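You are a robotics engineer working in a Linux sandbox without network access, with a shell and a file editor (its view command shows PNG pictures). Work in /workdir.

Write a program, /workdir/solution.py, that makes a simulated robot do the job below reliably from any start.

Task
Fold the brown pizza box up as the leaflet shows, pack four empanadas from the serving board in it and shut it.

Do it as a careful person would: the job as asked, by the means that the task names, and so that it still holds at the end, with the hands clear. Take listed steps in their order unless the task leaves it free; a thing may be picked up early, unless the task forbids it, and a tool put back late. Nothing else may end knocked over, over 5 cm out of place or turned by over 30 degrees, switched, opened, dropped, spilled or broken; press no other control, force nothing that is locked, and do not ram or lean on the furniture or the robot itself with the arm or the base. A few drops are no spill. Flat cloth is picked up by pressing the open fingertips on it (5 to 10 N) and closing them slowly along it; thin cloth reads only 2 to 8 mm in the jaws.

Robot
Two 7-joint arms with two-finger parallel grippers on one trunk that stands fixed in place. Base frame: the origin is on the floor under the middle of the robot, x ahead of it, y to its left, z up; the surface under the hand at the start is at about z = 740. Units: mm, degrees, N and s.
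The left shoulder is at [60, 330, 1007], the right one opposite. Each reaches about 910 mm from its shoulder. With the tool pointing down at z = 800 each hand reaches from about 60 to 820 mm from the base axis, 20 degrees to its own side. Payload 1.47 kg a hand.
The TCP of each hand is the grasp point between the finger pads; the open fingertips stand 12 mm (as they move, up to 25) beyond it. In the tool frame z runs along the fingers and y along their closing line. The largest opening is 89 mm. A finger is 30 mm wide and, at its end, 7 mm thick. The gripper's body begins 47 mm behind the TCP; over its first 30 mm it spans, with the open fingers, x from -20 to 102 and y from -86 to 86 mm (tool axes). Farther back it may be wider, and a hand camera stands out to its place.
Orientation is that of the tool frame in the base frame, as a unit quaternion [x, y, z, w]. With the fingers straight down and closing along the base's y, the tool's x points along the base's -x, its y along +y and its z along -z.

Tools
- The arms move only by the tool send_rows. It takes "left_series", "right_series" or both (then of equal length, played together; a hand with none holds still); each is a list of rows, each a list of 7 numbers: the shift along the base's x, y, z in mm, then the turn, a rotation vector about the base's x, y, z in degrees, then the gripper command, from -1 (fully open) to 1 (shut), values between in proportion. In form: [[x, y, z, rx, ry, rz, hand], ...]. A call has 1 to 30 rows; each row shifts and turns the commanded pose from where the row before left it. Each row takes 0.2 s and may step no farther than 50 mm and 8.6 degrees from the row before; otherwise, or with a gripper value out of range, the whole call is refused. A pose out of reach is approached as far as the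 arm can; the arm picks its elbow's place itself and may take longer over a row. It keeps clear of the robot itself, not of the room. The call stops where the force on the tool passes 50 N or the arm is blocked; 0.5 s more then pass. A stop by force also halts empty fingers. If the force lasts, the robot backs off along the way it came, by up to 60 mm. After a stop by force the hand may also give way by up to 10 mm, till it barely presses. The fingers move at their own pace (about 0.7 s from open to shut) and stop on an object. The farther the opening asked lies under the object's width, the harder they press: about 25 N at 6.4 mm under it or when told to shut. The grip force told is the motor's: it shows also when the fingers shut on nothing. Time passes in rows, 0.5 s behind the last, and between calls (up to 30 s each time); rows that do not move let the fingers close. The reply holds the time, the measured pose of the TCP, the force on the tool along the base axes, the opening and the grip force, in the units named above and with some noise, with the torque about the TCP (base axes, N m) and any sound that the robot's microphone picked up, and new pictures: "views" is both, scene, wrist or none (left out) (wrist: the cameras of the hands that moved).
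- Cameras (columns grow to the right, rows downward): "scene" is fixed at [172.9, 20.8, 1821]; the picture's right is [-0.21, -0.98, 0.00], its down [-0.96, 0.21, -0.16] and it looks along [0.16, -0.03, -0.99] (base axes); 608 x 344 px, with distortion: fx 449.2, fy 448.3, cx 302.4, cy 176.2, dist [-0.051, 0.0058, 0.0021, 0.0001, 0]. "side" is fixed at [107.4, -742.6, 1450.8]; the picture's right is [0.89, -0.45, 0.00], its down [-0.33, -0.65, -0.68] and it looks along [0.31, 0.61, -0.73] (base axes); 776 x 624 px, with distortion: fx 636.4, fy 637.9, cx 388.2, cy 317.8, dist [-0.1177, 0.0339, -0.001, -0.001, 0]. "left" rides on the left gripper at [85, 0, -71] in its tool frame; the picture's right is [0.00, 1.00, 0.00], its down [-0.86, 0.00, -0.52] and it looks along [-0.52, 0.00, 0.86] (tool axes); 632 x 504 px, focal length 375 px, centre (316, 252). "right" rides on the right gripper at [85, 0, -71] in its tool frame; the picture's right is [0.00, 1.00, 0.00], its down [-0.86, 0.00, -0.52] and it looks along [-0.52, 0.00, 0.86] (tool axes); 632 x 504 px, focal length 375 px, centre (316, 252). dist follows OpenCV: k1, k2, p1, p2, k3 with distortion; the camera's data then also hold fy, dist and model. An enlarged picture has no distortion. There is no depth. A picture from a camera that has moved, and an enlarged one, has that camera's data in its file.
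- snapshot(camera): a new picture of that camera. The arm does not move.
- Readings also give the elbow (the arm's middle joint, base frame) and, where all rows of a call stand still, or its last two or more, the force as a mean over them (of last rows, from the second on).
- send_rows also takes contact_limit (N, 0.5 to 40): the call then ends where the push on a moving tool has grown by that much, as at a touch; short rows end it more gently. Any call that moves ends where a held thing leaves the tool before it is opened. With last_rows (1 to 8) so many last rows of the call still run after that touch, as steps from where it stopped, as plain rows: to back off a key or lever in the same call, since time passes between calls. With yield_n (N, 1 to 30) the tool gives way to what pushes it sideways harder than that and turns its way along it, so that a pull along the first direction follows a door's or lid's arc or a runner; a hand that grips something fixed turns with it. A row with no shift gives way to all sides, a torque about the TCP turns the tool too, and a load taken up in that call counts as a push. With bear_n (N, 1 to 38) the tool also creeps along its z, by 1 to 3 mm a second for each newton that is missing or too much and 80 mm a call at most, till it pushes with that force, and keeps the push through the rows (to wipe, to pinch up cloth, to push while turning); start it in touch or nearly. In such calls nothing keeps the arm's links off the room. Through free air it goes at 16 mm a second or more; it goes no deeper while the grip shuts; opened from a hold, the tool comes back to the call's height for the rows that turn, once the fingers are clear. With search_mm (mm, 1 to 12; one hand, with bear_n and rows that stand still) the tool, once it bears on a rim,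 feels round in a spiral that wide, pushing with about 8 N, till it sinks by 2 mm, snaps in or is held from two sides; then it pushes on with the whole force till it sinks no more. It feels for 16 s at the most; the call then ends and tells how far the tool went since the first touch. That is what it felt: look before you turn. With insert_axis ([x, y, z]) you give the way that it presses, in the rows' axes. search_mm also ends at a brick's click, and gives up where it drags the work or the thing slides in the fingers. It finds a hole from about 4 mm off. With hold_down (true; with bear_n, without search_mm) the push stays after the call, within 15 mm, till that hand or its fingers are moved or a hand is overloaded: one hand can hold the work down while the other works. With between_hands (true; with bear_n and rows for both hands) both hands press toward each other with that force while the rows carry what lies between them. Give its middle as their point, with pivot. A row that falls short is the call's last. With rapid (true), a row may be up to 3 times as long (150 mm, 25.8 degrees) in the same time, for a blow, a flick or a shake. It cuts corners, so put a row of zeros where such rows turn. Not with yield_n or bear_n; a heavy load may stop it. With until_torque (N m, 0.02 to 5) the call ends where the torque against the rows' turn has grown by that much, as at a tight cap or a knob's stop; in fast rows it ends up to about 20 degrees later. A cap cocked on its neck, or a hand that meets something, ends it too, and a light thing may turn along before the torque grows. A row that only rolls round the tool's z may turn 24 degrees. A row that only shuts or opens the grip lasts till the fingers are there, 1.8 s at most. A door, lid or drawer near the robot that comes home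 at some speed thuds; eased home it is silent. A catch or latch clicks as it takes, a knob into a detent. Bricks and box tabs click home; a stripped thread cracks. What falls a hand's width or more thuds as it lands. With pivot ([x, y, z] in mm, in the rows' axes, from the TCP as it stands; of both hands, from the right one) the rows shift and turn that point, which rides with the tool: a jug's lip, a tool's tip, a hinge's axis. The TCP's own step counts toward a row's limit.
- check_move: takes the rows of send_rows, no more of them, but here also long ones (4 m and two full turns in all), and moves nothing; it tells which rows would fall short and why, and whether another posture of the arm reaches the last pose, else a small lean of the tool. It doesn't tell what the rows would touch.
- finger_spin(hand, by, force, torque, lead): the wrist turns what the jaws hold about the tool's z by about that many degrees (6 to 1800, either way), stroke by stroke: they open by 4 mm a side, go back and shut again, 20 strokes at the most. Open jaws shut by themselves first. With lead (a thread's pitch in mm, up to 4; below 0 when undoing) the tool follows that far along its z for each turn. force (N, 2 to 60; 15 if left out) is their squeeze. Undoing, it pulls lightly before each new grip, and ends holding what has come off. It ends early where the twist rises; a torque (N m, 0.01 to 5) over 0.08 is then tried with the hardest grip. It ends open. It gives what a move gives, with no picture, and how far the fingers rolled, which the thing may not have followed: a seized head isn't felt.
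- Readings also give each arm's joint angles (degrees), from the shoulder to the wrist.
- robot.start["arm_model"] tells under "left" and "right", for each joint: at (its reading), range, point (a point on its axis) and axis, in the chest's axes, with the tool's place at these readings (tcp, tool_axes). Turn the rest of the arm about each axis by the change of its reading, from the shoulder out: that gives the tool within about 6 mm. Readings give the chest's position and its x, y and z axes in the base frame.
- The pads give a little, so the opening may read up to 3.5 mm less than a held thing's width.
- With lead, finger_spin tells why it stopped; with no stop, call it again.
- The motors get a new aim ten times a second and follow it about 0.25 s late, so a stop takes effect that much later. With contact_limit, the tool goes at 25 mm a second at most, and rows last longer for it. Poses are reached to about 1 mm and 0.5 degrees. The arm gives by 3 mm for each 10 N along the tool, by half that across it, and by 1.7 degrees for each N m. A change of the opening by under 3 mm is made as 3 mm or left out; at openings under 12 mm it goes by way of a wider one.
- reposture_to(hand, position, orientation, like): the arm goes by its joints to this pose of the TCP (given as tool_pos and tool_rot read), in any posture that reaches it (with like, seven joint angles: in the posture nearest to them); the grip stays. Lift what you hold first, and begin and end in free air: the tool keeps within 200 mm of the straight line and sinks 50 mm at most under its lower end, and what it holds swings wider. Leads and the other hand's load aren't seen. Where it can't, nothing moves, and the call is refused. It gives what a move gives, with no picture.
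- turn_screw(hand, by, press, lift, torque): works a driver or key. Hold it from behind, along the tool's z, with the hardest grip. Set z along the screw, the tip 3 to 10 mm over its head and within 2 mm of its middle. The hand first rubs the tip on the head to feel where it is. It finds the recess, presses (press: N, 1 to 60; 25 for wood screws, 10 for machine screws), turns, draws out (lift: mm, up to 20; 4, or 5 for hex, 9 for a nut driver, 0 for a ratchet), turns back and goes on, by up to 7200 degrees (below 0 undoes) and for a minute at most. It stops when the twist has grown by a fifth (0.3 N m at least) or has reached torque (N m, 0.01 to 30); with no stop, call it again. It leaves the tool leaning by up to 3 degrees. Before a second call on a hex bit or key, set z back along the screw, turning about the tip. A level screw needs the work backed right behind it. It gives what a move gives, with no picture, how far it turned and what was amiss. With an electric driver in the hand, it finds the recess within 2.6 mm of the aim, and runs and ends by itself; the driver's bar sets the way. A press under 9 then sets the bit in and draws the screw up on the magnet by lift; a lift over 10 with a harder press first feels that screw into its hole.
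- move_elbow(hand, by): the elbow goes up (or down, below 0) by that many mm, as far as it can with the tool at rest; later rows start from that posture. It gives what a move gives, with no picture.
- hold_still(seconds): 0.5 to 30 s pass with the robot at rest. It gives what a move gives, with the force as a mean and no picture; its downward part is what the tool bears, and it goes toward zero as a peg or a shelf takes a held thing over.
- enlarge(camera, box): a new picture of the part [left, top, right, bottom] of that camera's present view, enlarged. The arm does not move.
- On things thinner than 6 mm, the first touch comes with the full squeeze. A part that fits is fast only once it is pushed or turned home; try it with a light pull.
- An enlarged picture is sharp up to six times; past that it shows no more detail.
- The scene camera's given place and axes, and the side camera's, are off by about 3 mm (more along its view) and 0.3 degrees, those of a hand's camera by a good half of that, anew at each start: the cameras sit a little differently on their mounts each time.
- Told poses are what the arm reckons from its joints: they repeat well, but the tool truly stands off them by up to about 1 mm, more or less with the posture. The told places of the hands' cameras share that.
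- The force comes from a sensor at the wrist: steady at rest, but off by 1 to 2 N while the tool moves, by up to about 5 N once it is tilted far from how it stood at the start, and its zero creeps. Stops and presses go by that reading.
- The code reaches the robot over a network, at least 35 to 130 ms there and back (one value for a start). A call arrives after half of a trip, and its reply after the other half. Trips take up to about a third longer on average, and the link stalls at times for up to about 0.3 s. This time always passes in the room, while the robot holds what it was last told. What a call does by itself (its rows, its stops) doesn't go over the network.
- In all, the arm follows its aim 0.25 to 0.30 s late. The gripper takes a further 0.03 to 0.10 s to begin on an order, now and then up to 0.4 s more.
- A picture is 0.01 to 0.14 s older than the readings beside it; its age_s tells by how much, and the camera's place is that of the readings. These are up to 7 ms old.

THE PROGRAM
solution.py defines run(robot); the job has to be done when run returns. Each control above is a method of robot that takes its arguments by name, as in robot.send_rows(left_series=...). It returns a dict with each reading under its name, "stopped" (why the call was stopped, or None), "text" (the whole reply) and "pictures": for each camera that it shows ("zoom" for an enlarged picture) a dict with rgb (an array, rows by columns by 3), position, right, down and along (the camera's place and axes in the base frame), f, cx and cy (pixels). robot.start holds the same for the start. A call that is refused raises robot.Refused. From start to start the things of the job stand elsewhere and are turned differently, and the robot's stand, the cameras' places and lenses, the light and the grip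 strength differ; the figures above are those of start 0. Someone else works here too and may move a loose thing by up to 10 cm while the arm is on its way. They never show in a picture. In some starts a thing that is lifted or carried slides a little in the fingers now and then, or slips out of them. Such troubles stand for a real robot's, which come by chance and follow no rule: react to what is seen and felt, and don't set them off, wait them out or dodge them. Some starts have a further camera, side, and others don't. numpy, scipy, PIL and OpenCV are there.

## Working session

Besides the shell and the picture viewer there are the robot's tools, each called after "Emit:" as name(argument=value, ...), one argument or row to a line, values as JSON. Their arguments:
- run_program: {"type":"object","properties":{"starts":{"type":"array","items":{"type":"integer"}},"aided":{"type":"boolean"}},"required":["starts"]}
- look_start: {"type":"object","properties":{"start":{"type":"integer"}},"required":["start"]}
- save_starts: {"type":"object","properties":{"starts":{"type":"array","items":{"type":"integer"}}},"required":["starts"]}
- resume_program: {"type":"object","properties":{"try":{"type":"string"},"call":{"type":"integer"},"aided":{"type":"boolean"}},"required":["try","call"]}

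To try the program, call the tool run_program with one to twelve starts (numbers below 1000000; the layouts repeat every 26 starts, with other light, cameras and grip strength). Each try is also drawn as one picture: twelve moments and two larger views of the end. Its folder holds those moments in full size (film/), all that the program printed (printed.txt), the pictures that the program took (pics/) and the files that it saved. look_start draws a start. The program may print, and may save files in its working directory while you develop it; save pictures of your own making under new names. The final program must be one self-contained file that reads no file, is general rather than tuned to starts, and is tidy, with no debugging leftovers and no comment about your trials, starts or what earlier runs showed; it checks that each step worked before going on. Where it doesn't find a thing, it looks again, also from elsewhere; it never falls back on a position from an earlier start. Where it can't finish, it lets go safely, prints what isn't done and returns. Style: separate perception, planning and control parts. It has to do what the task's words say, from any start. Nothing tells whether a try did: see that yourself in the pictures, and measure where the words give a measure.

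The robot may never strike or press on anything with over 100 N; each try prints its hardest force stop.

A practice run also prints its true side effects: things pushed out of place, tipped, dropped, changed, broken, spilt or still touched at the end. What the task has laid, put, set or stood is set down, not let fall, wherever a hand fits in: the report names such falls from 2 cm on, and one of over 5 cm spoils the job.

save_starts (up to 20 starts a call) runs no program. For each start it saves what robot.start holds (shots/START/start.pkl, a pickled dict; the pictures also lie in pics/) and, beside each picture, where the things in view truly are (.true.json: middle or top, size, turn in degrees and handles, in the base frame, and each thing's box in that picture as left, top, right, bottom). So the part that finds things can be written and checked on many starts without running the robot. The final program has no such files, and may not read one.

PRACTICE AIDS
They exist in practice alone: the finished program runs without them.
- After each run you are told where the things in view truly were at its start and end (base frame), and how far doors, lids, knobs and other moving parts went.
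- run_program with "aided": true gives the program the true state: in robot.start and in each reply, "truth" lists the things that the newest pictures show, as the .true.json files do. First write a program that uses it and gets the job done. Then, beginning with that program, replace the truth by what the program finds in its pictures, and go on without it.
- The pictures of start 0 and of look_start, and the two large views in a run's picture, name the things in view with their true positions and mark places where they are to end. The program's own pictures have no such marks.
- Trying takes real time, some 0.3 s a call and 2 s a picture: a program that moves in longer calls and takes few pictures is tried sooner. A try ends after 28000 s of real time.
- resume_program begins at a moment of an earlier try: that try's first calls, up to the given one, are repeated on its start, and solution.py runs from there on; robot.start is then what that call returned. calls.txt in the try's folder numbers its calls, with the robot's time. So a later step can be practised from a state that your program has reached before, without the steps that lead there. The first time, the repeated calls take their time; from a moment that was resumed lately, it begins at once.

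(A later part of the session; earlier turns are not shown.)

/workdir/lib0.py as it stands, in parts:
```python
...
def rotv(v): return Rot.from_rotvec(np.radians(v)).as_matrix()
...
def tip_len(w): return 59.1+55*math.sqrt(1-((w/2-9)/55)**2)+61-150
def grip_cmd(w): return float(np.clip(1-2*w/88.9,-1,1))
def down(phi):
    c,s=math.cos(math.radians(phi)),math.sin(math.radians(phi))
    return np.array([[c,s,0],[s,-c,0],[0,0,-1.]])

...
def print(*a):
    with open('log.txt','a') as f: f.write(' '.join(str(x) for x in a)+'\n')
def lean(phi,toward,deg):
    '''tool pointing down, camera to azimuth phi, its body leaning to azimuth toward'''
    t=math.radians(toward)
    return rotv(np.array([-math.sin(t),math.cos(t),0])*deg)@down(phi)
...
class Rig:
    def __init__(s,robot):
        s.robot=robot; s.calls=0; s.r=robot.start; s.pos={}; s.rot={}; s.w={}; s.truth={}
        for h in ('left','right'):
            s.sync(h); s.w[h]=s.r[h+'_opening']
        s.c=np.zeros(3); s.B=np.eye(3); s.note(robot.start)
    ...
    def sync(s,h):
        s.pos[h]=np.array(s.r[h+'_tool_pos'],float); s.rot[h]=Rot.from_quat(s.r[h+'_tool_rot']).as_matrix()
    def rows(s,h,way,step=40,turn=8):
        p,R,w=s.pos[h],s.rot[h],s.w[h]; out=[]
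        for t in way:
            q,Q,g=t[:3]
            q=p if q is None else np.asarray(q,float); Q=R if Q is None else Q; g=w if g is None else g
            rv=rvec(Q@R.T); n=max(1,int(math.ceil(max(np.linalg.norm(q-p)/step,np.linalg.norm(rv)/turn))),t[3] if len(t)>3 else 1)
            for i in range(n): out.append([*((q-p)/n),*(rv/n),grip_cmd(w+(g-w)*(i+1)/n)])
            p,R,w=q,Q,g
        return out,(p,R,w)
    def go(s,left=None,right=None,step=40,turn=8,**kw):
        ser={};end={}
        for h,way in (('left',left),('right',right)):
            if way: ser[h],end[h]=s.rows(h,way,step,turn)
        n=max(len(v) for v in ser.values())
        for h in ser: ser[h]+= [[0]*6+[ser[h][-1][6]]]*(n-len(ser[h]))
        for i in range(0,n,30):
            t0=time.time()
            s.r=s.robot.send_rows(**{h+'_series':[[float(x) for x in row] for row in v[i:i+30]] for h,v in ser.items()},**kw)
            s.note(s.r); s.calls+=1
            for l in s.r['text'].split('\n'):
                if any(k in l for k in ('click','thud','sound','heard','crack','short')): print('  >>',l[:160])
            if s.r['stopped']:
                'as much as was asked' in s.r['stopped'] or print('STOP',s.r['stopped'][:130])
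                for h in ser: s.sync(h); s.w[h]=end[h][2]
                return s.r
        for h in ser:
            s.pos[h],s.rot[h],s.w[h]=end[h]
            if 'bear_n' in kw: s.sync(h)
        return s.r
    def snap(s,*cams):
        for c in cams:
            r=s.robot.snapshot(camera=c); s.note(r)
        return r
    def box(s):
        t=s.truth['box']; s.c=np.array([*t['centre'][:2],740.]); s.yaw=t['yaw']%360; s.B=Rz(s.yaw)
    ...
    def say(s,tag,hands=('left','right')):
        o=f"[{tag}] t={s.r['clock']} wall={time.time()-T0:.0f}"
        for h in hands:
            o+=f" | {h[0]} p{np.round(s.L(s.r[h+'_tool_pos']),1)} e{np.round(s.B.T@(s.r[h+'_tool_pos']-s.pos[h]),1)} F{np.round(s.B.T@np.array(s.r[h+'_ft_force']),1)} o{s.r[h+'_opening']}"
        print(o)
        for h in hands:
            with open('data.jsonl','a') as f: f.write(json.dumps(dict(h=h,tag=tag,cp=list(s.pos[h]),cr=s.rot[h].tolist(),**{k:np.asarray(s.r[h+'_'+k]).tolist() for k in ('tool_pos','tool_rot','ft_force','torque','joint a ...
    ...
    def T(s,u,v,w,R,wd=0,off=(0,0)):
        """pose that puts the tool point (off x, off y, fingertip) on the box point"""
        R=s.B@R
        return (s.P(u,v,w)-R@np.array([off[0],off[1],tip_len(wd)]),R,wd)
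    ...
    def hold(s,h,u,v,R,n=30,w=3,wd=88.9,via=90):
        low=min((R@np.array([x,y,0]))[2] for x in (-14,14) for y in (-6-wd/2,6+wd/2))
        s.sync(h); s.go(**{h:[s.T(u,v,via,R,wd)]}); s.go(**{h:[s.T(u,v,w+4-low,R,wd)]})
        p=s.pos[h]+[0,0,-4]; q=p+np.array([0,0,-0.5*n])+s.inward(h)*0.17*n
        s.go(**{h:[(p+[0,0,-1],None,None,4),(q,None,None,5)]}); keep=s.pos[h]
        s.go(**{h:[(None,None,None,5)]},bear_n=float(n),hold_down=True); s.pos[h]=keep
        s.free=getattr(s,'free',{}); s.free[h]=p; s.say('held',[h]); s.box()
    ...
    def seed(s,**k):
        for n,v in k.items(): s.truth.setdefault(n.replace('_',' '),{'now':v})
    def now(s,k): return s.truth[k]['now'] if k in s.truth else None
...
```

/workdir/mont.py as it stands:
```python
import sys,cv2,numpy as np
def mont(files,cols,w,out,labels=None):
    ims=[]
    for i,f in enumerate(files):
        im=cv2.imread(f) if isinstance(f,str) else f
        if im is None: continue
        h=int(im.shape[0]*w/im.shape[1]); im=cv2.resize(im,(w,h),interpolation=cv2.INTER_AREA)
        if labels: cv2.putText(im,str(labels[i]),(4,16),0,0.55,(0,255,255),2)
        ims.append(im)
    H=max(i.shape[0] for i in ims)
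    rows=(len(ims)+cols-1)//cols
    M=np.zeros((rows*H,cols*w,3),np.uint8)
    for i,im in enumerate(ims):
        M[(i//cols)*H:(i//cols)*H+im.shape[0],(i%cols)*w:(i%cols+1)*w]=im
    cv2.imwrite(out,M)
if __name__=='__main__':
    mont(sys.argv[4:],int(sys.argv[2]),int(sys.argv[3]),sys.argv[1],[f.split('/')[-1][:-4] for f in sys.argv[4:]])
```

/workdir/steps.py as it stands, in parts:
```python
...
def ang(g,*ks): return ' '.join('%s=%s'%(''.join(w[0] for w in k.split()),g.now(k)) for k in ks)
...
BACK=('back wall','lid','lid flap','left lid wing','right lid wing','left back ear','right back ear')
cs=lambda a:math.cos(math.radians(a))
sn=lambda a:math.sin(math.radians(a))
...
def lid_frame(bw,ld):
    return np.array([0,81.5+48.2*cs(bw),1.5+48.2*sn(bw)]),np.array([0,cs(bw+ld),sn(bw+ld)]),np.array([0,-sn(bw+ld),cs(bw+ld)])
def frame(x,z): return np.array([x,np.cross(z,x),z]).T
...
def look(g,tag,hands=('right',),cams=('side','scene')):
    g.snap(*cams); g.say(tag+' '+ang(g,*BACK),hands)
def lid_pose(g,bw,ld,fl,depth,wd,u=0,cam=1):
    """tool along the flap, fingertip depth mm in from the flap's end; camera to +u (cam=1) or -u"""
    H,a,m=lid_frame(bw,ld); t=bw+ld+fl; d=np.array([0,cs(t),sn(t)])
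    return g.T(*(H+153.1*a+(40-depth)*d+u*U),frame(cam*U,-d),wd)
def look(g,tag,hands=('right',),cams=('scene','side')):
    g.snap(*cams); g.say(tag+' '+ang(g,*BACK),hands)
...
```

```bash
cd /workdir && cat runs/028_start15/log.txt; python3 - <<'E'
import glob,cv2
from mont import mont
fs=sorted(glob.glob('runs/028_start15/pics/*right.png'))[1:]
mont(fs,5,300,'my/m.png',[f.split('/')[-1][:-4] for f in fs])
E
```

```text
[start bw=30.2 l=11.5 lf=14.7 llw=None rlw=None lbe=85.9 rbe=85.6] t=294.6 wall=5 | r p[ 359.7 -567.4  964.1] e[0. 0. 0.] F[ 0.3 -0.1 -0.3] o40.4
[pinched bw=30.4 l=11.5 lf=14.7 llw=0.2 rlw=None lbe=85.9 rbe=85.6] t=302.4 wall=32 | r p[-145.7  232.   122.1] e[0.9 1.  0.3] F[-0.8  0.6  0.5] o2.8
[turned bw=31.7 l=9.3 lf=4.5 llw=104.6 rlw=None lbe=85.9 rbe=85.6] t=306.2 wall=53 | r p[-108.8  213.8  143.5] e[0.1 2.1 0.1] F[-4.2  2.3  0.2] o3.2
[left it bw=30.5 l=9.3 lf=12.5 llw=53.0 rlw=None lbe=85.9 rbe=85.6] t=314.1 wall=84 | r p[-166.2  290.5  174.9] e[0.4 0.1 0.2] F[-0.4  0.2  0.2] o40.4
[sweep bw=27.4 l=9.3 lf=12.5 llw=99.4 rlw=None] t=318.0 wall=96 | r p[-126.8  235.8  126.3] e[-0.2  0.5  0.4] F[-3.5  0.3  0.6] o37.2
[sweep bw=26.9 l=9.9 lf=12.6 llw=118.2 rlw=None] t=319.4 wall=102 | r p[-97.4 234.4 126.6] e[ 0.2 -0.8  0.7] F[-3.  -0.2  0.2] o38.4
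[squeezed bw=24.8 l=12.1 lf=14.5 llw=119.9 rlw=None lbe=85.9 rbe=85.6] t=321.8 wall=115 | r p[-96.1 235.2 125.1] e[ 1.5 -1.5  0.6] F[ 1.8 -1.7  1.1] o37.6
[rest bw=25.9 l=12.1 lf=14.5 llw=60.9 rlw=None lbe=85.9 rbe=85.6] t=328.4 wall=138 | r p[-165.7  304.3  183.9] e[0.9 0.7 1. ] F[-0.3  0.4  0.2] o38.4
[pinched bw=26.3 l=10.7 lf=14.5 llw=60.9 rlw=-0.2 lbe=85.9 rbe=85.6] t=340.1 wall=181 | r p[146.7 240.3 109. ] e[ 0.1 -0.4  0.4] F[-1.8  0.2  0.4] o2.8
[turned bw=27.6 l=9.2 lf=-2.5 llw=60.9 rlw=104.9 lbe=85.9 rbe=85.6] t=344.0 wall=203 | r p[110.4 223.3 132.4] e[ 1.5 -0.1  0.5] F[3.7 0.5 0.5] o3.2
[left it bw=27.6 l=9.2 lf=12.3 llw=60.9 rlw=53.1 lbe=85.9 rbe=85.6] t=351.1 wall=231 | r p[168.3 304.4 156.2] e[ 1.7 -0.3  0.1] F[-0.7  0.1  0.3] o38.4
[sweep bw=24.8 l=9.2 lf=12.3 llw=60.9 rlw=99.7] t=355.1 wall=242 | r p[128.  240.8 118.1] e[ 1.4 -0.7  0.3] F[3.  0.9 1.4] o38.4
[sweep bw=23.8 l=9.8 lf=12.6 llw=60.9 rlw=115.0] t=357.1 wall=250 | r p[ 99.8 240.3 118.2] e[ 2.2 -1.2  0.4] F[ 2.7 -0.7  0.5] o39.2
[squeezed bw=21.6 l=12.1 lf=14.4 llw=60.9 rlw=116.1 lbe=85.8 rbe=85.6] t=359.6 wall=262 | r p[ 99.2 241.1 116.6] e[ 1.6 -1.7  0.3] F[ 0.7 -2.1  0.9] o38.8
[rest bw=23.0 l=12.1 lf=14.4 llw=60.9 rlw=57.1 lbe=85.8 rbe=85.6] t=366.9 wall=289 | r p[168.  311.7 171.6] e[ 1.4 -1.   0.5] F[-0.3  0.5  0.3] o37.6
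```

View /workdir/my/m.png

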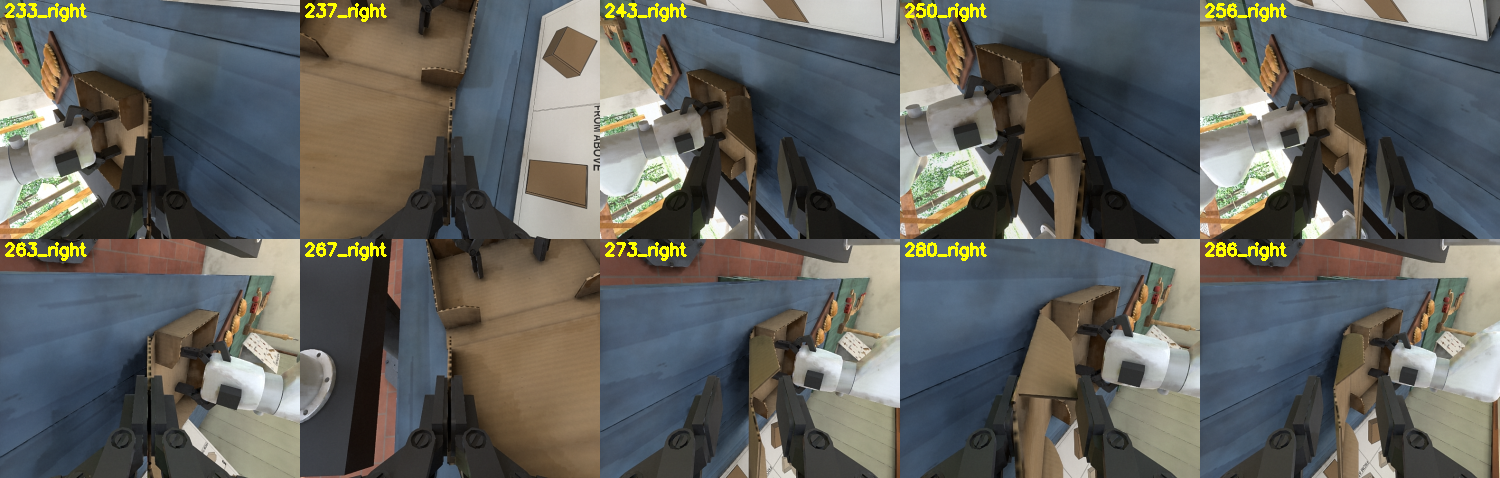

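```bash
cd /workdir
cat >> steps.py <<'E'
def squeeze_wing(g,sg,al=126):
    H,a,m=lid_frame(g.now('back wall'),g.now('lid')); k=BACK[:5]
    def S(x,al,lo,hi): return g.T(*(H+sg*(116.6+x)*U+al*a+m*(lo+hi)/2),frame(sg*U,-a),hi-lo)
    g.go(right=[S(50,200,-14,24),S(50,al,-14,24)],step=20); g.go(right=[S(13,al,-14,24),(*S(13,al,-4,12),4)],step=8); g.say('sweep '+ang(g,*k),['right'])
    g.go(right=[S(-19,al,-4,12)],step=6); g.say('sweep '+ang(g,*k),['right'])
    g.go(right=[(*S(-19,al,3,3),4)]); look(g,'squeezed')
    g.go(right=[(*S(-19,al,-6,22),6),S(0,al,-8,24)],step=8); g.go(right=[S(25,al,-8,24)],step=3); g.go(right=[S(50,al,-14,24),S(50,215,-14,24)]); look(g,'rest')
def crease_flap(g,top=104):
    bw,ld,fl=g.now('back wall'),g.now('lid'),g.now('lid flap')
    Q=lambda *a:lid_pose(g,*a,cam=-1)
    g.go(right=[Q(bw,ld,fl,-30,40)]); g.go(right=[Q(bw,ld,fl,24,40),(*Q(bw,ld,fl,24,0),5)],step=15)
    g.go(right=[Q(20,2,f,24,0) for f in np.linspace(fl+12,top,13)]); look(g,'flap')
    g.go(right=[Q(20+(bw-20)*s,2+(ld-2)*s,top-(top/2-5)*s,24,0) for s in np.linspace(0.15,1,7)])
    g.go(right=[(*Q(bw,ld,top/2+5,24,40),5),Q(bw,ld,top/2+5,-40,40)],step=20); look(g,'flap rest')
E
cat > e23.py <<'E'
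def run(robot):
    g=Rig(robot); look(g,'start'); g.box(); g.seed(lid=12,back_wall=23)
    squeeze_wing(g,1)
    H,a,m=lid_frame(g.now('back wall'),g.now('lid'))
    g.go(right=[g.T(*(H+240*a),frame(m,-a),40),g.T(*(H+230*a-160*U),frame(-U,-a),40)])
    squeeze_wing(g,-1)
    crease_flap(g)
    g.sync('left'); g.go(left=[(g.pos['left']+[0,0,18],None,None,4),g.T(0,-30,150,down(270),88.9)],right=[g.T(0,400,220,down(180),40)]); g.sync('left')
    g.go(left=[(np.array([400,230,930.]),down(-30+0),88.9)]) if 0 else None
    g.go(left=[(np.array([400,120,930.]),down(40),88.9),(np.array([380,230,900.]),down(-30),88.9)])
    r=g.snap('scene','side','left'); look(g,'end')
    print(json.dumps([t for t in r['truth'] if 'empan' in t['name']]))
E
cat lib0.py steps.py e23.py > solution.py; tail -1 runs/028_start15/calls.txt
```

```text
243 367.4 s snapshot
```

Emit:
resume_program(
  try="runs/028_start15",
  call=243,
  aided=true,
)

```text
start 15: the program ran to its end; ended at 435 s after 49 calls; force stops 0; side effects: none; picture: runs/029_start15/film.png
truly, at the start (base frame, mm): brown pizza box middle [424.0, -174.0, 741.0], turned -175.0 degrees; empanada middle [411.0, 253.0, 766.0], turned -144.0 degrees; brown pizza box inside top [424.0, -176.0, 743.0], turned -175.0 degrees; empanada middle [355.0, 305.0, 766.0], turned -135.0 degrees; empanada middle [455.0, 190.0, 766.0], turned -137.0 degrees; empanada middle [508.0, 136.0, 766.0], turned -142.0 degrees; brown pizza box left side middle [569.0, -161.0, 741.0], turned to 0.0 degrees (shut 90.0, open 0.0); brown pizza box back wall middle [434.0, -279.0, 741.0], turned to -0.0 degrees (shut 90.0, open 0.0); brown pizza box left back ear middle [578.0, -266.0, 741.0], turned to 0.0 degrees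 (shut 90.0, open 0.0); brown pizza box front wall middle [415.0, -68.0, 741.0], turned to -0.0 degrees (shut 90.0, open 0.0); brown pizza box left front ear middle [560.0, -54.0, 741.0], turned to -0.0 degrees (shut 90.0, open 0.0); brown pizza box wall top middle [412.0, -41.0, 741.0], turned to -0.0 degrees (shut 90.0, open 0.0); serving board middle [431.0, 223.0, 746.0], turned -139.0 degrees; brown pizza box inner wall middle [410.0, -15.0, 741.0], turned to -0.0 degrees (shut 90.0, open 0.0); brown pizza box lid middle [442.0, -379.0, 741.0], turned to 0.0 degrees (shut 90.0, open 0.0); brown pizza box right side middle [279.0, -187.0, 741.0], turned to 0.0 degrees (shut 90.0, open 0.0)
truly, at the end (base frame, mm): brown pizza box middle [432.0, -177.0, 741.0], turned -171.0 degrees; empanada middle [411.0, 253.0, 766.0], turned -144.0 degrees; brown pizza box inside top [432.0, -178.0, 743.0], turned -171.0 degrees; empanada middle [355.0, 305.0, 766.0], turned -135.0 degrees; empanada middle [455.0, 190.0, 766.0], turned -137.0 degrees; empanada middle [508.0, 136.0, 766.0], turned -142.0 degrees; serving board middle [431.0, 223.0, 746.0], turned -139.0 degrees; brown pizza box lid flap middle [472.0, -424.0, 870.0], turned to 51.7 degrees (shut 90.0, open 0.0); brown pizza box lid middle [462.0, -362.0, 806.0], turned to 10.8 degrees (shut 90.0, open 0.0); brown pizza box right lid wing middle [341.0, -374.0, 822.0], turned to 76.9 degrees (shut 90.0, open 0.0); brown pizza box left lid wing middle [588.0, -336.0, 820.0], turned to 51.7 degrees (shut 90.0, open 0.0); brown pizza box wall top middle [419.0, -99.0, 790.0], turned to 81.3 degrees (shut 90.0, open 0.0); brown pizza box inner wall middle [420.0, -103.0, 767.0], turned to 97.8 degrees (shut 90.0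, open 0.0); brown pizza box back wall middle [448.0, -279.0, 752.0], turned to 24.7 degrees (shut 90.0, open 0.0); brown pizza box right back ear middle [351.0, -271.0, 766.0], turned to 85.5 degrees (shut 90.0, open 0.0); brown pizza box left back ear middle [538.0, -241.0, 766.0], turned to 85.8 degrees (shut 90.0, open 0.0)
truly, parts that move: brown pizza box left side turns from 90 (shut) to 0 (open) degrees: 0 at the start, 0 to 89.2 on the way, 89.1 at the end; brown pizza box back wall turns from 90 (shut) to 0 (open) degrees: -0 at the start, -0 to 32.4 on the way, 24.7 at the end; brown pizza box left back ear turns from 90 (shut) to 0 (open) degrees: 0 at the start, 0 to 85.9 on the way, 85.8 at the end; brown pizza box front wall turns from 90 (shut) to 0 (open) degrees: -0 at the start, -0 to 89.5 on the way, 89.5 at the end; brown pizza box left front ear turns from 90 (shut) to 0 (open) degrees: -0 at the start, -0 to -0 on the way, -0 at the end; brown pizza box wall top turns from 90 (shut) to 0 (open) degrees: -0 at the start, -0 to 81.3 on the way, 81.3 at the end; brown pizza box inner wall turns from 90 (shut) to 0 (open) degrees: -0 at the start, -0 to 97.8 on the way, 97.8 at the end; brown pizza box lid turns from 90 (shut) to 0 (open) degrees: 0 at the start, 0 to 12.1 on the way, 10.8 at the end
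```

```bash
cd /workdir && cat runs/029_start15/log.txt; python3 - <<'E'
import glob,cv2
from mont import mont
fs=sorted(glob.glob('runs/029_start15/pics/*right.png'))[2:]+sorted(glob.glob('runs/029_start15/pics/*left.png'))[-1:]+sorted(glob.glob('runs/029_start15/pics/*side.png'))[-3:-1]
mont(fs,5,300,'my/m.png',[f.split('/')[-1][:-4] for f in fs])
E
```

```text
[start bw=23.0 l=None lf=14.4 llw=None rlw=57.1 lbe=85.8 rbe=85.6] t=367.4 wall=263 | r p[ 286.  -505.9  911.3] e[0. 0. 0.] F[ 0.3 -0.4  0.6] o37.6
[sweep bw=23.0 l=12 lf=14.4 llw=None rlw=101.6] t=372.9 wall=281 | r p[130.3 247.1 110.9] e[ 0.7 -0.3  0.6] F[ 2.7 -0.   0.8] o16.8
STOP stopped in row 3 (right hand): the held thing left the tool; the commanded pose is now the measured one
[sweep bw=22.9 l=12 lf=14.4 llw=None rlw=114.1] t=374.7 wall=289 | r p[118.3 248.5 111.1] e[0. 0. 0.] F[3.2 0.4 0.9] o16.4
[squeezed bw=22.6 l=12 lf=14.4 llw=None rlw=141.6 lbe=85.8 rbe=85.5] t=376.2 wall=299 | r p[ 99.4 251.  110.5] e[1.8 3.7 1.5] F[10.3  7.8  5.2] o8.4
[rest bw=25.0 l=11.8 lf=14.4 llw=None rlw=76.9 lbe=85.8 rbe=85.5] t=383.6 wall=326 | r p[165.3 318.5 162. ] e[-1.3 -0.4  0.4] F[-0.4  0.2  0.4] o38.0
[sweep bw=22.8 l=11.5 lf=14.4 llw=66.5 rlw=76.9] t=394.6 wall=360 | r p[-130.8  243.5  114.6] e[-1.2 -0.2 -1. ] F[-0.4  0.   0.5] o16.4
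[sweep bw=23.1 l=11.5 lf=14.4 llw=66.5 rlw=76.9] t=396.4 wall=366 | r p[-98.8 243.5 115.5] e[-1.2 -0.2 -0.1] F[-0.3  0.1  0.7] o16.4
[squeezed bw=25.0 l=10.8 lf=3.5 llw=66.5 rlw=76.9 lbe=85.8 rbe=85.5] t=403.8 wall=395 | r p[-98.9 243.5 114.1] e[-1.3 -0.2 -0.2] F[-0.3  0.4  0.9] o4.4
[rest bw=25.2 l=10.7 lf=12.3 llw=51.7 rlw=76.9 lbe=85.8 rbe=85.5] t=411.3 wall=421 | r p[-168.1  313.9  168.9] e[-1.5  0.2 -0.3] F[-0.3  0.2  0.5] o38.4
[flap bw=14.5 l=8.1 lf=102.3 llw=51.7 rlw=76.9 lbe=85.8 rbe=85.5] t=422.0 wall=462 | r p[ -1.1 243.9 106.3] e[-1.1 -1.1 -1.7] F[ 2.5 -1.5 -0.1] o4.0
[flap rest bw=24.6 l=11.2 lf=51.7 llw=51.7 rlw=76.9 lbe=85.8 rbe=85.5] t=427.6 wall=485 | r p[ -1.5 243.9 214.8] e[-1.5 -0.  -0.9] F[-0.3 -0.2 -0.1] o39.6
STOP stopped in row 6 (left hand): the held thing left the tool; the commanded pose is now the measured one
[end bw=24.7 l=10.8 lf=51.7 llw=51.7 rlw=76.9 lbe=85.8 rbe=85.5] t=434.0 wall=503 | r p[ -1.4 400.3 242.5] e[-0.1  0.  -0.1] F[-0.1  0.5 -0.1] o39.6
[{"name": "empanada", "centre": [411.0, 253.0, 766.0], "size": [104.0, 46.0, 27.0], "yaw": -144.0, "tilt": 0, "foot_top_z": [752.0, 779.0]}, {"name": "empanada", "centre": [355.0, 305.0, 766.0], "size": [104.0, 46.0, 27.0], "yaw": -135.0, "tilt": 0, "foot_top_z": [752.0, 779.0]}, {"name": "empanada", "centre": [455.0, 190.0, 766.0], "size": [104.0, 46.0, 27.0], "yaw": -137.0, "tilt": 0, "foot_top_z": [752.0, 779.0]}, {"name": "empanada", "centre": [508.0, 136.0, 766.0], "size": [104.0, 46.0, 27.0], "yaw": -142.0, "tilt": 0, "foot_top_z": [752.0, 779.0]}]
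```

View /workdir/my/m.png

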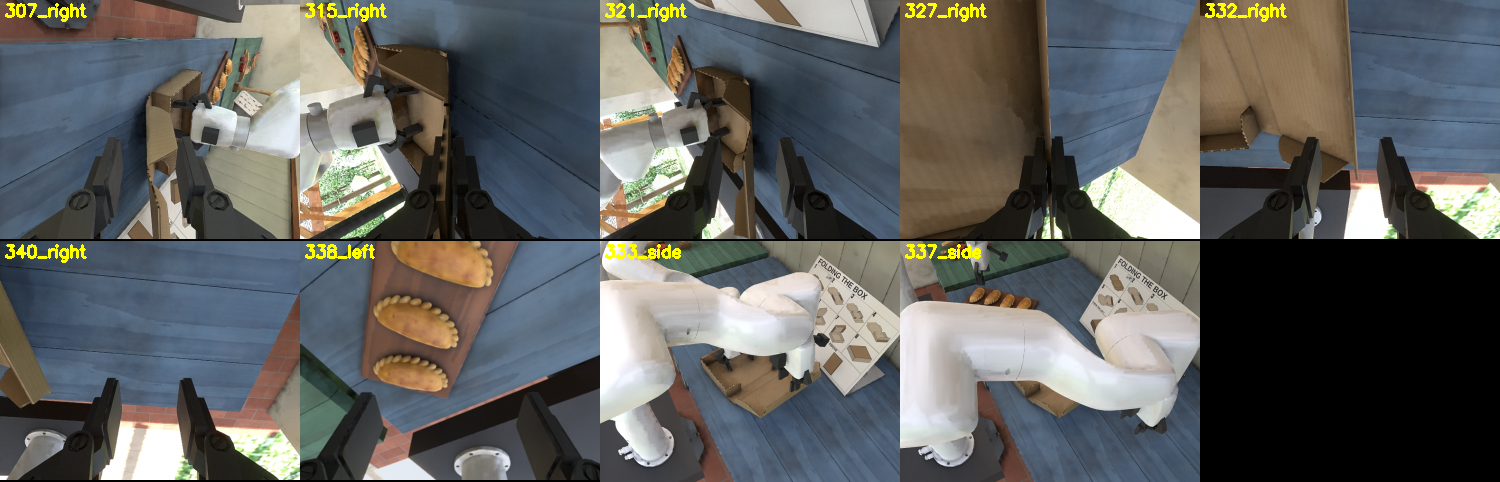

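```bash
cd /workdir
python3 - <<'E'
s=open('/workdir/lib0.py').read()
s=s.replace("            for i in range(n): out.append([*((q-p)/n),*(rv/n),grip_cmd(w+(g-w)*(i+1)/n)])\n","            for i in range(n): out.append([*((q-p)/n),*(rv/n),grip_cmd(w+(g-w)*(i+1)/n)]); s.plan[h].append((p+(q-p)*(i+1)/n,rotv(rv*(i+1)/n)@R,w+(g-w)*(i+1)/n))\n")
s=s.replace("p,R,w=s.pos[h],s.rot[h],s.w[h]; out=[]","p,R,w=s.pos[h],s.rot[h],s.w[h]; out=[]; s.plan[h]=[]")
s=s.replace("s.robot=robot; s.calls=0;","s.robot=robot; s.plan={}; s.calls=0;")
s=s.replace("                for h in ser: s.sync(h); s.w[h]=end[h][2]\n","""                for h in ser: s.sync(h); s.w[h]=end[h][2]
                if 'held thing left' in s.r['stopped']:
                    k=i+int(s.r['stopped'].split('row ')[1].split()[0])-1
                    rest={h:s.plan[h][k+1:] or s.plan[h][-1:] for h in ser}
                    for h in ser: s.w[h]=rest[h][0][2]
                    return s.go(**rest,**kw)
""")
open('/workdir/lib0.py','w').write(s)
E
cat >> steps.py <<'E'
def squeeze_wing(g,sg,al=112,tilt=28):
    H,a,m=lid_frame(g.now('back wall'),g.now('lid')); k=BACK[:5]
    z=-(cs(tilt)*a+sn(tilt)*sg*U); X=cs(tilt)*sg*U-sn(tilt)*a
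    def S(x,al,lo,hi): return g.T(*(H+sg*(116.6+x)*U+al*a+m*(lo+hi)/2),frame(X,z),hi-lo)
    g.go(right=[S(60,200,-14,24),S(48,al,-14,24)],step=20); g.go(right=[S(11,al,-14,24),(*S(11,al,-4,12),4)],step=8); g.say('sweep '+ang(g,*k),['right'])
    g.go(right=[S(-21,al,-4,12)],step=6); g.say('sweep '+ang(g,*k),['right'])
    g.go(right=[(*S(-21,al,3,3),4)]); look(g,'squeezed')
    g.go(right=[(*S(-21,al,-6,22),6),S(0,al,-8,24)],step=8); g.go(right=[S(25,al,-8,24)],step=3); g.go(right=[S(50,al,-14,24),S(60,215,-14,24)]); look(g,'rest')
E
cat > e24.py <<'E'
def run(robot):
    g=Rig(robot); look(g,'start'); g.box(); g.seed(lid=12,back_wall=23)
    squeeze_wing(g,1)
    H,a,m=lid_frame(g.now('back wall'),g.now('lid'))
    g.go(right=[g.T(*(H+240*a),frame(m,-a),40),g.T(*(H+230*a-160*U),frame(-U,-a),40)])
    squeeze_wing(g,-1)
    crease_flap(g)
    g.sync('left'); g.go(left=[(g.pos['left']+[0,0,10],None,88.9,4),g.T(0,-15,100,down(270),88.9),g.T(0,-30,150,down(270),88.9)],right=[g.T(0,400,220,down(180),40)]); g.sync('left')
    g.go(left=[(np.array([400,120,930.]),down(40),88.9),(np.array([380,230,900.]),down(-30),88.9)])
    r=g.snap('scene','side','left'); look(g,'end')
E
cat lib0.py steps.py e24.py > solution.py
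```

```text
(no output)
```

Emit:
resume_program(
  try="runs/028_start15",
  call=243,
  aided=true,
)

```text
start 15: the program ran to its end; ended at 430 s after 49 calls; force stops 0; side effects: none; picture: runs/030_start15/film.png
truly, at the start (base frame, mm): brown pizza box middle [424.0, -174.0, 741.0], turned -175.0 degrees; empanada middle [411.0, 253.0, 766.0], turned -144.0 degrees; brown pizza box inside top [424.0, -176.0, 743.0], turned -175.0 degrees; empanada middle [355.0, 305.0, 766.0], turned -135.0 degrees; empanada middle [455.0, 190.0, 766.0], turned -137.0 degrees; empanada middle [508.0, 136.0, 766.0], turned -142.0 degrees; brown pizza box left side middle [569.0, -161.0, 741.0], turned to 0.0 degrees (shut 90.0, open 0.0); brown pizza box back wall middle [434.0, -279.0, 741.0], turned to -0.0 degrees (shut 90.0, open 0.0); brown pizza box left back ear middle [578.0, -266.0, 741.0], turned to 0.0 degrees (shut 90.0, open 0.0); brown pizza box front wall middle [415.0, -68.0, 741.0], turned to -0.0 degrees (shut 90.0, open 0.0); brown pizza box left front ear middle [560.0, -54.0, 741.0], turned to -0.0 degrees (shut 90.0, open 0.0); brown pizza box wall top middle [412.0, -41.0, 741.0], turned to -0.0 degrees (shut 90.0, open 0.0); serving board middle [431.0, 223.0, 746.0], turned -139.0 degrees; brown pizza box inner wall middle [410.0, -15.0, 741.0], turned to -0.0 degrees (shut 90.0, open 0.0); brown pizza box lid middle [442.0, -379.0, 741.0], turned to 0.0 degrees (shut 90.0, open 0.0); brown pizza box right side middle [279.0, -187.0, 741.0], turned to 0.0 degrees (shut 90.0, open 0.0)
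truly, at the end (base frame, mm): brown pizza box middle [425.0, -178.0, 741.0], turned -175.0 degrees; empanada middle [411.0, 253.0, 766.0], turned -144.0 degrees; brown pizza box inside top [425.0, -180.0, 743.0], turned -175.0 degrees; empanada middle [355.0, 305.0, 766.0], turned -135.0 degrees; empanada middle [455.0, 190.0, 766.0], turned -137.0 degrees; empanada middle [508.0, 136.0, 766.0], turned -142.0 degrees; serving board middle [431.0, 223.0, 746.0], turned -139.0 degrees; brown pizza box lid flap middle [448.0, -443.0, 861.0], turned to 14.5 degrees (shut 90.0, open 0.0); brown pizza box wall top middle [418.0, -100.0, 790.0], turned to 81.3 degrees (shut 90.0, open 0.0); brown pizza box front wall middle [418.0, -97.0, 766.0], turned to 89.5 degrees (shut 90.0, open 0.0); brown pizza box inner wall middle [419.0, -104.0, 767.0], turned to 97.8 degrees (shut 90.0, open 0.0); brown pizza box right lid wing middle [315.0, -372.0, 818.0], turned to 57.1 degrees (shut 90.0, open 0.0); brown pizza box lid middle [442.0, -367.0, 803.0], turned to 11.0 degrees (shut 90.0, open 0.0); brown pizza box left lid wing middle [567.0, -349.0, 819.0], turned to 60.9 degrees (shut 90.0, open 0.0); brown pizza box right side middle [304.0, -189.0, 766.0], turned to 89.0 degrees (shut 90.0, open 0.0)
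truly, parts that move: brown pizza box left side turns from 90 (shut) to 0 (open) degrees: 0 at the start, 0 to 89.1 on the way, 89.1 at the end; brown pizza box back wall turns from 90 (shut) to 0 (open) degrees: -0 at the start, -0 to 23.1 on the way, 23.1 at the end; brown pizza box left back ear turns from 90 (shut) to 0 (open) degrees: 0 at the start, 0 to 85.8 on the way, 85.8 at the end; brown pizza box front wall turns from 90 (shut) to 0 (open) degrees: -0 at the start, -0 to 89.5 on the way, 89.5 at the end; brown pizza box left front ear turns from 90 (shut) to 0 (open) degrees: -0 at the start, -0 to 89.6 on the way, 89.6 at the end; brown pizza box wall top turns from 90 (shut) to 0 (open) degrees: -0 at the start, -0 to 81.3 on the way, 81.3 at the end; brown pizza box inner wall turns from 90 (shut) to 0 (open) degrees: -0 at the start, -0 to 97.8 on the way, 97.8 at the end; brown pizza box lid turns from 90 (shut) to 0 (open) degrees: 0 at the start, 0 to 11.4 on the way, 11 at the end
```

```bash
cd /workdir && cat runs/030_start15/log.txt; python3 - <<'E'
import glob,cv2
from mont import mont
fs=sorted(glob.glob('runs/030_start15/pics/*right.png'))[-8:]
mont(fs,4,300,'my/m.png',[f.split('/')[-1][:-4] for f in fs])
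E
```

```text
[start bw=23.0 l=None lf=14.4 llw=None rlw=57.1 lbe=85.8 rbe=85.6] t=367.4 wall=5 | r p[ 286.  -505.9  911.3] e[0. 0. 0.] F[ 0.3 -0.4  0.6] o37.6
  >> right hand out of reach, approached as far as the arm can: row 4 (row 4: joint 2, 7 at its end (1 is at the shoulder); short by 3.0 mm and 2.0 degrees)
[sweep bw=23.0 l=12 lf=14.4 llw=None rlw=57.1] t=372.6 wall=18 | r p[149.6 305.4 154.4] e[10.2 72.  53.8] F[-0.3  0.4  0. ] o15.6
[sweep bw=23.0 l=12 lf=14.4 llw=None rlw=57.1] t=374.4 wall=23 | r p[117.8 306.  154.1] e[10.4 72.5 53.5] F[0.  0.3 0. ] o15.6
[squeezed bw=23.0 l=12 lf=14.4 llw=None rlw=57.1 lbe=85.8 rbe=85.6] t=376.0 wall=31 | r p[116.8 305.5 153. ] e[ 9.7 72.  53.6] F[-0.4  0.1  0. ] o0.0
[rest bw=23.0 l=11.4 lf=14.4 llw=None rlw=57.1 lbe=85.8 rbe=85.6] t=383.8 wall=58 | r p[197.6 388.9 212.7] e[ 9.7 72.2 52.7] F[-0.1  0.3  0.1] o38.0
  >> right hand out of reach, approached as far as the arm can: row 23 (row 23: the arm is stretched; short by 15.0 mm and 7.0 degrees)
  >> right hand out of reach, approached as far as the arm can: row 1 (row 1: the arm is stretched; short by 10.0 mm and 7.0 degrees)
[sweep bw=23.0 l=11.4 lf=14.4 llw=None rlw=57.1] t=394.6 wall=90 | r p[-84.5 407.8 216.6] e[ 54.9 173.5 117.2] F[-0.4  0.2  0.5] o16.0
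[sweep bw=23.0 l=11.4 lf=14.4 llw=None rlw=57.1] t=396.4 wall=96 | r p[-52.4 409.  216.3] e[ 55.  174.7 116.9] F[-0.2  0.   0.6] o16.0
[squeezed bw=23.0 l=11.4 lf=14.4 llw=None rlw=57.1 lbe=85.8 rbe=85.6] t=398.3 wall=105 | r p[-51.4 408.5 215.4] e[ 55.6 174.2 117.2] F[-0.5  0.3  0.7] o0.0
  >> right hand out of reach, approached as far as the arm can: row 2 (row 2: the arm is stretched; short by 36.0 mm and 0.0 degrees)
[rest bw=23.0 l=11.3 lf=14.4 llw=None rlw=57.1 lbe=85.8 rbe=85.6] t=405.1 wall=130 | r p[-121.7  406.6  215.9] e[66.2 88.5 57.9] F[0.  0.1 0.4] o38.0
[flap bw=23.0 l=11.3 lf=14.5 llw=None rlw=57.1 lbe=85.8 rbe=85.6] t=415.8 wall=166 | r p[ 66.  332.  166.3] e[66.  87.  58.3] F[-0.1  0.5 -1. ] o0.0
[flap rest bw=23.0 l=11.3 lf=14.5 llw=None rlw=57.1 lbe=85.8 rbe=85.6] t=421.8 wall=187 | r p[ 66.  337.5 268.9] e[66.  87.6 58.3] F[-0.   0.6 -0.8] o40.0
[end bw=23.1 l=11.0 lf=14.5 llw=60.9 rlw=57.1 lbe=85.8 rbe=85.5] t=428.6 wall=206 | r p[ 65.5 487.8 301.8] e[65.5 87.8 57.8] F[-0.4  0.2 -0.5] o40.0
```

View /workdir/my/m.png

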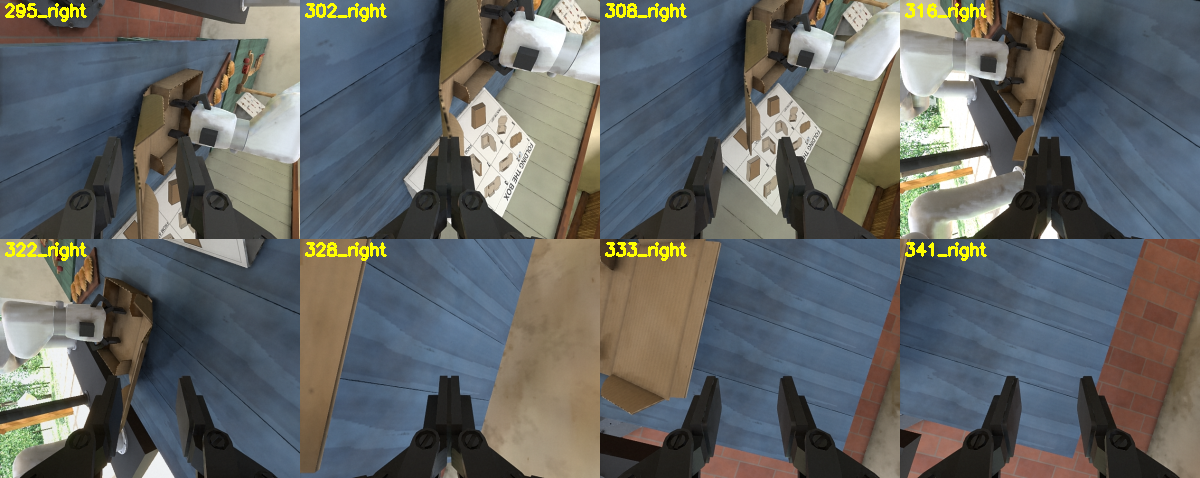

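```bash
cd /workdir
python3 - <<'E'
s=open('/workdir/lib0.py').read()
s=s.replace("            if s.r['stopped']:\n","            if 'out of reach' in s.r['text']: raise RuntimeError('reach')\n            if s.r['stopped']:\n",1)
open('/workdir/lib0.py','w').write(s)
E
cat >> steps.py <<'E'
def look(g,tag,hands=('right',),cams=('right','side')):
    g.snap(*cams); g.say(tag+' '+ang(g,*BACK[:5]),hands)
def fold_wing(g,sg,top=105,tilt=12,al=112):
    k=BACK[:5]; H,a,m=lid_frame(g.now('back wall'),g.now('lid'))
    def T(t,al,wd,r=30):
        d=sg*cs(t)*U+sn(t)*m
        return g.T(*(H+sg*116.6*U+al*a+r*d),frame(d,-a),wd)
    g.go(right=[T(0,205,40)]); g.go(right=[T(0,121,40),(*T(0,121,0),4)],step=20)
    g.go(right=[T(t,121,0) for t in np.linspace(7,top,14)]); g.say('turned '+ang(g,*k),['right'])
    g.go(right=[T(t,121,0) for t in np.linspace(top-7,top/2+5,7)]+[(*T(top/2+5,121,25),4),T(top/2+5,200,25),T(0,200,40,50)],step=25); look(g,'left it')
    H,a,m=lid_frame(g.now('back wall'),g.now('lid'))
    z=-(cs(tilt)*a+sn(tilt)*sg*U); X=cs(tilt)*sg*U-sn(tilt)*a
    def S(x,al,lo,hi): return g.T(*(H+sg*(116.6+x)*U+al*a+m*(lo+hi)/2),frame(X,z),hi-lo)
    g.go(right=[S(55,195,-14,24),S(48,al,-14,24)],step=20); g.go(right=[S(13,al,-14,24),(*S(13,al,-4,12),4)],step=8); g.say('sweep '+ang(g,*k),['right'])
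    g.go(right=[S(-7,al,-4,12)],step=5); g.say('sweep '+ang(g,*k),['right'])
    g.go(right=[(*S(-7,al,3,3),4)]); look(g,'squeezed')
    g.go(right=[(*S(-7,al,-5,20),6),S(5,al,-6,22)],step=6); g.go(right=[S(22,al,-8,24)],step=3); g.go(right=[S(48,al,-14,24),S(55,205,-14,24)]); look(g,'rest')
def raise_lid(g):
    def Q(bw,ld,fl,depth,wd,e=None):
        t=lid_pose(g,bw,ld,fl,depth,wd,cam=-1)
        if e is None: return t
        R=g.B@frame(-U,-np.array([0,cs(e),sn(e)])); return (t[0]+(t[1]-R)[:,2]*tip_len(wd),R,wd)
    g.go(right=[Q(0,14,0,-40,30,35),Q(0,8,0,-15,30,35)]); g.go(right=[Q(0,8,0,24,30,35)],step=10)
    g.go(right=[Q(2,15,0,24,30,33),(*Q(2,13,15,24,0),5)]); look(g,'pinched')
    g.go(right=[Q(4+16*s,18+28*s,12-12*s,24,0) for s in np.linspace(0,1,9)]); g.say('lid '+ang(g,*BACK[:3]),['right'])
    g.go(right=[Q(20+72*s,46-36*s,-14*s,24-2*s,0) for s in np.linspace(0.08,1,14)]); look(g,'up')
    g.go(right=[Q(92-42*s,10+15*s,-14+14*s,22+2*s,0) for s in np.linspace(0.1,1,10)]); g.say('down '+ang(g,*BACK[:3]),['right'])
    g.go(right=[(*Q(46,25,0,24,40),6),Q(44,24,0,-30,40)],step=15); g.go(right=[g.T(-146,300,240,frame(-U,-np.array([0,cs(65),sn(65)])),40)]); look(g,'rest',cams=('scene','right','side'))
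E
cat > e25.py <<'E'
def run(robot):
    g=Rig(robot); g.snap('scene','side'); g.box(); g.w['right']=0; g.w['left']=0
    g.go(left=[(None,None,30,4),g.T(0,-78,90,down(180),30),g.T(0,-30,90,down(270),88.9)],right=[g.T(0,360,200,down(135)),g.T(0,380,150,down(180))])
    g.hold('left',0,-22,lean(270,270,12),30); g.snap('scene','side'); g.box()
    raise_lid(g); g.box(); print('CALL',g.calls)
    fold_wing(g,-1); g.box()
    H,a,m=lid_frame(g.now('back wall'),g.now('lid'))
    g.go(right=[g.T(*(H+240*a),frame(m,-a),40)])
    fold_wing(g,1)
E
cat lib0.py steps.py e25.py > solution.py
```

```text
(no output)
```

Emit:
resume_program(
  try="runs/024_start15",
  call=148,
  aided=true,
)

```text
start 15: the program ran to its end; ended at 355 s after 61 calls; force stops 0; side effects: emp box is still touched; picture: runs/031_start15/film.png
truly, at the start (base frame, mm): brown pizza box middle [424.0, -174.0, 741.0], turned -175.0 degrees; empanada middle [411.0, 253.0, 766.0], turned -144.0 degrees; brown pizza box inside top [424.0, -176.0, 743.0], turned -175.0 degrees; empanada middle [355.0, 305.0, 766.0], turned -135.0 degrees; empanada middle [455.0, 190.0, 766.0], turned -137.0 degrees; empanada middle [508.0, 136.0, 766.0], turned -142.0 degrees; brown pizza box left side middle [569.0, -161.0, 741.0], turned to 0.0 degrees (shut 90.0, open 0.0); brown pizza box back wall middle [434.0, -279.0, 741.0], turned to -0.0 degrees (shut 90.0, open 0.0); brown pizza box left back ear middle [578.0, -266.0, 741.0], turned to 0.0 degrees (shut 90.0, open 0.0); brown pizza box front wall middle [415.0, -68.0, 741.0], turned to -0.0 degrees (shut 90.0, open 0.0); brown pizza box left front ear middle [560.0, -54.0, 741.0], turned to -0.0 degrees (shut 90.0,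 open 0.0); brown pizza box wall top middle [412.0, -41.0, 741.0], turned to -0.0 degrees (shut 90.0, open 0.0); serving board middle [431.0, 223.0, 746.0], turned -139.0 degrees; brown pizza box inner wall middle [410.0, -15.0, 741.0], turned to -0.0 degrees (shut 90.0, open 0.0); brown pizza box lid middle [442.0, -379.0, 741.0], turned to 0.0 degrees (shut 90.0, open 0.0); brown pizza box right side middle [279.0, -187.0, 741.0], turned to 0.0 degrees (shut 90.0, open 0.0)
truly, at the end (base frame, mm): brown pizza box middle [433.0, -183.0, 741.0], turned -174.0 degrees; empanada middle [411.0, 253.0, 766.0], turned -144.0 degrees; brown pizza box inside top [433.0, -185.0, 743.0], turned -174.0 degrees; empanada middle [355.0, 305.0, 766.0], turned -135.0 degrees; empanada middle [455.0, 190.0, 766.0], turned -137.0 degrees; empanada middle [508.0, 136.0, 766.0], turned -142.0 degrees; brown pizza box inner wall middle [425.0, -109.0, 767.0], turned to 97.8 degrees (shut 90.0, open 0.0); brown pizza box front wall middle [425.0, -102.0, 766.0], turned to 89.5 degrees (shut 90.0, open 0.0); brown pizza box wall top middle [425.0, -105.0, 790.0], turned to 81.3 degrees (shut 90.0, open 0.0); brown pizza box right side middle [312.0, -195.0, 766.0], turned to 89.1 degrees (shut 90.0, open 0.0); brown pizza box back wall middle [443.0, -284.0, 755.0], turned to 34.1 degrees (shut 90.0, open 0.0); brown pizza box left side middle [554.0, -171.0, 766.0], turned to 89.1 degrees (shut 90.0, open 0.0); brown pizza box right back ear middle [346.0, -273.0, 766.0], turned to 85.5 degrees (shut 90.0, open 0.0); brown pizza box left back ear middle [535.0, -253.0, 766.0], turned to 85.7 degrees (shut 90.0, open 0.0); brown pizza box right lid wing middle [322.0, -355.0, 840.0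], turned to 53.5 degrees (shut 90.0, open 0.0); brown pizza box lid middle [450.0, -351.0, 828.0], turned to 17.2 degrees (shut 90.0, open 0.0)
truly, parts that move: brown pizza box left side turns from 90 (shut) to 0 (open) degrees: 0 at the start, 0 to 89.2 on the way, 89.1 at the end; brown pizza box back wall turns from 90 (shut) to 0 (open) degrees: -0 at the start, -0.5 to 84.7 on the way, 34.1 at the end; brown pizza box left back ear turns from 90 (shut) to 0 (open) degrees: 0 at the start, 0 to 89.2 on the way, 85.7 at the end; brown pizza box front wall turns from 90 (shut) to 0 (open) degrees: -0 at the start, -0 to 89.6 on the way, 89.5 at the end; brown pizza box left front ear turns from 90 (shut) to 0 (open) degrees: -0 at the start, -0 to 89.6 on the way, 89.6 at the end; brown pizza box wall top turns from 90 (shut) to 0 (open) degrees: -0 at the start, -0 to 81.3 on the way, 81.3 at the end; brown pizza box inner wall turns from 90 (shut) to 0 (open) degrees: -0 at the start, -0 to 99.4 on the way, 97.8 at the end; brown pizza box lid turns from 90 (shut) to 0 (open) degrees: 0 at the start, 0 to 43.6 on the way, 17.2 at the end
```

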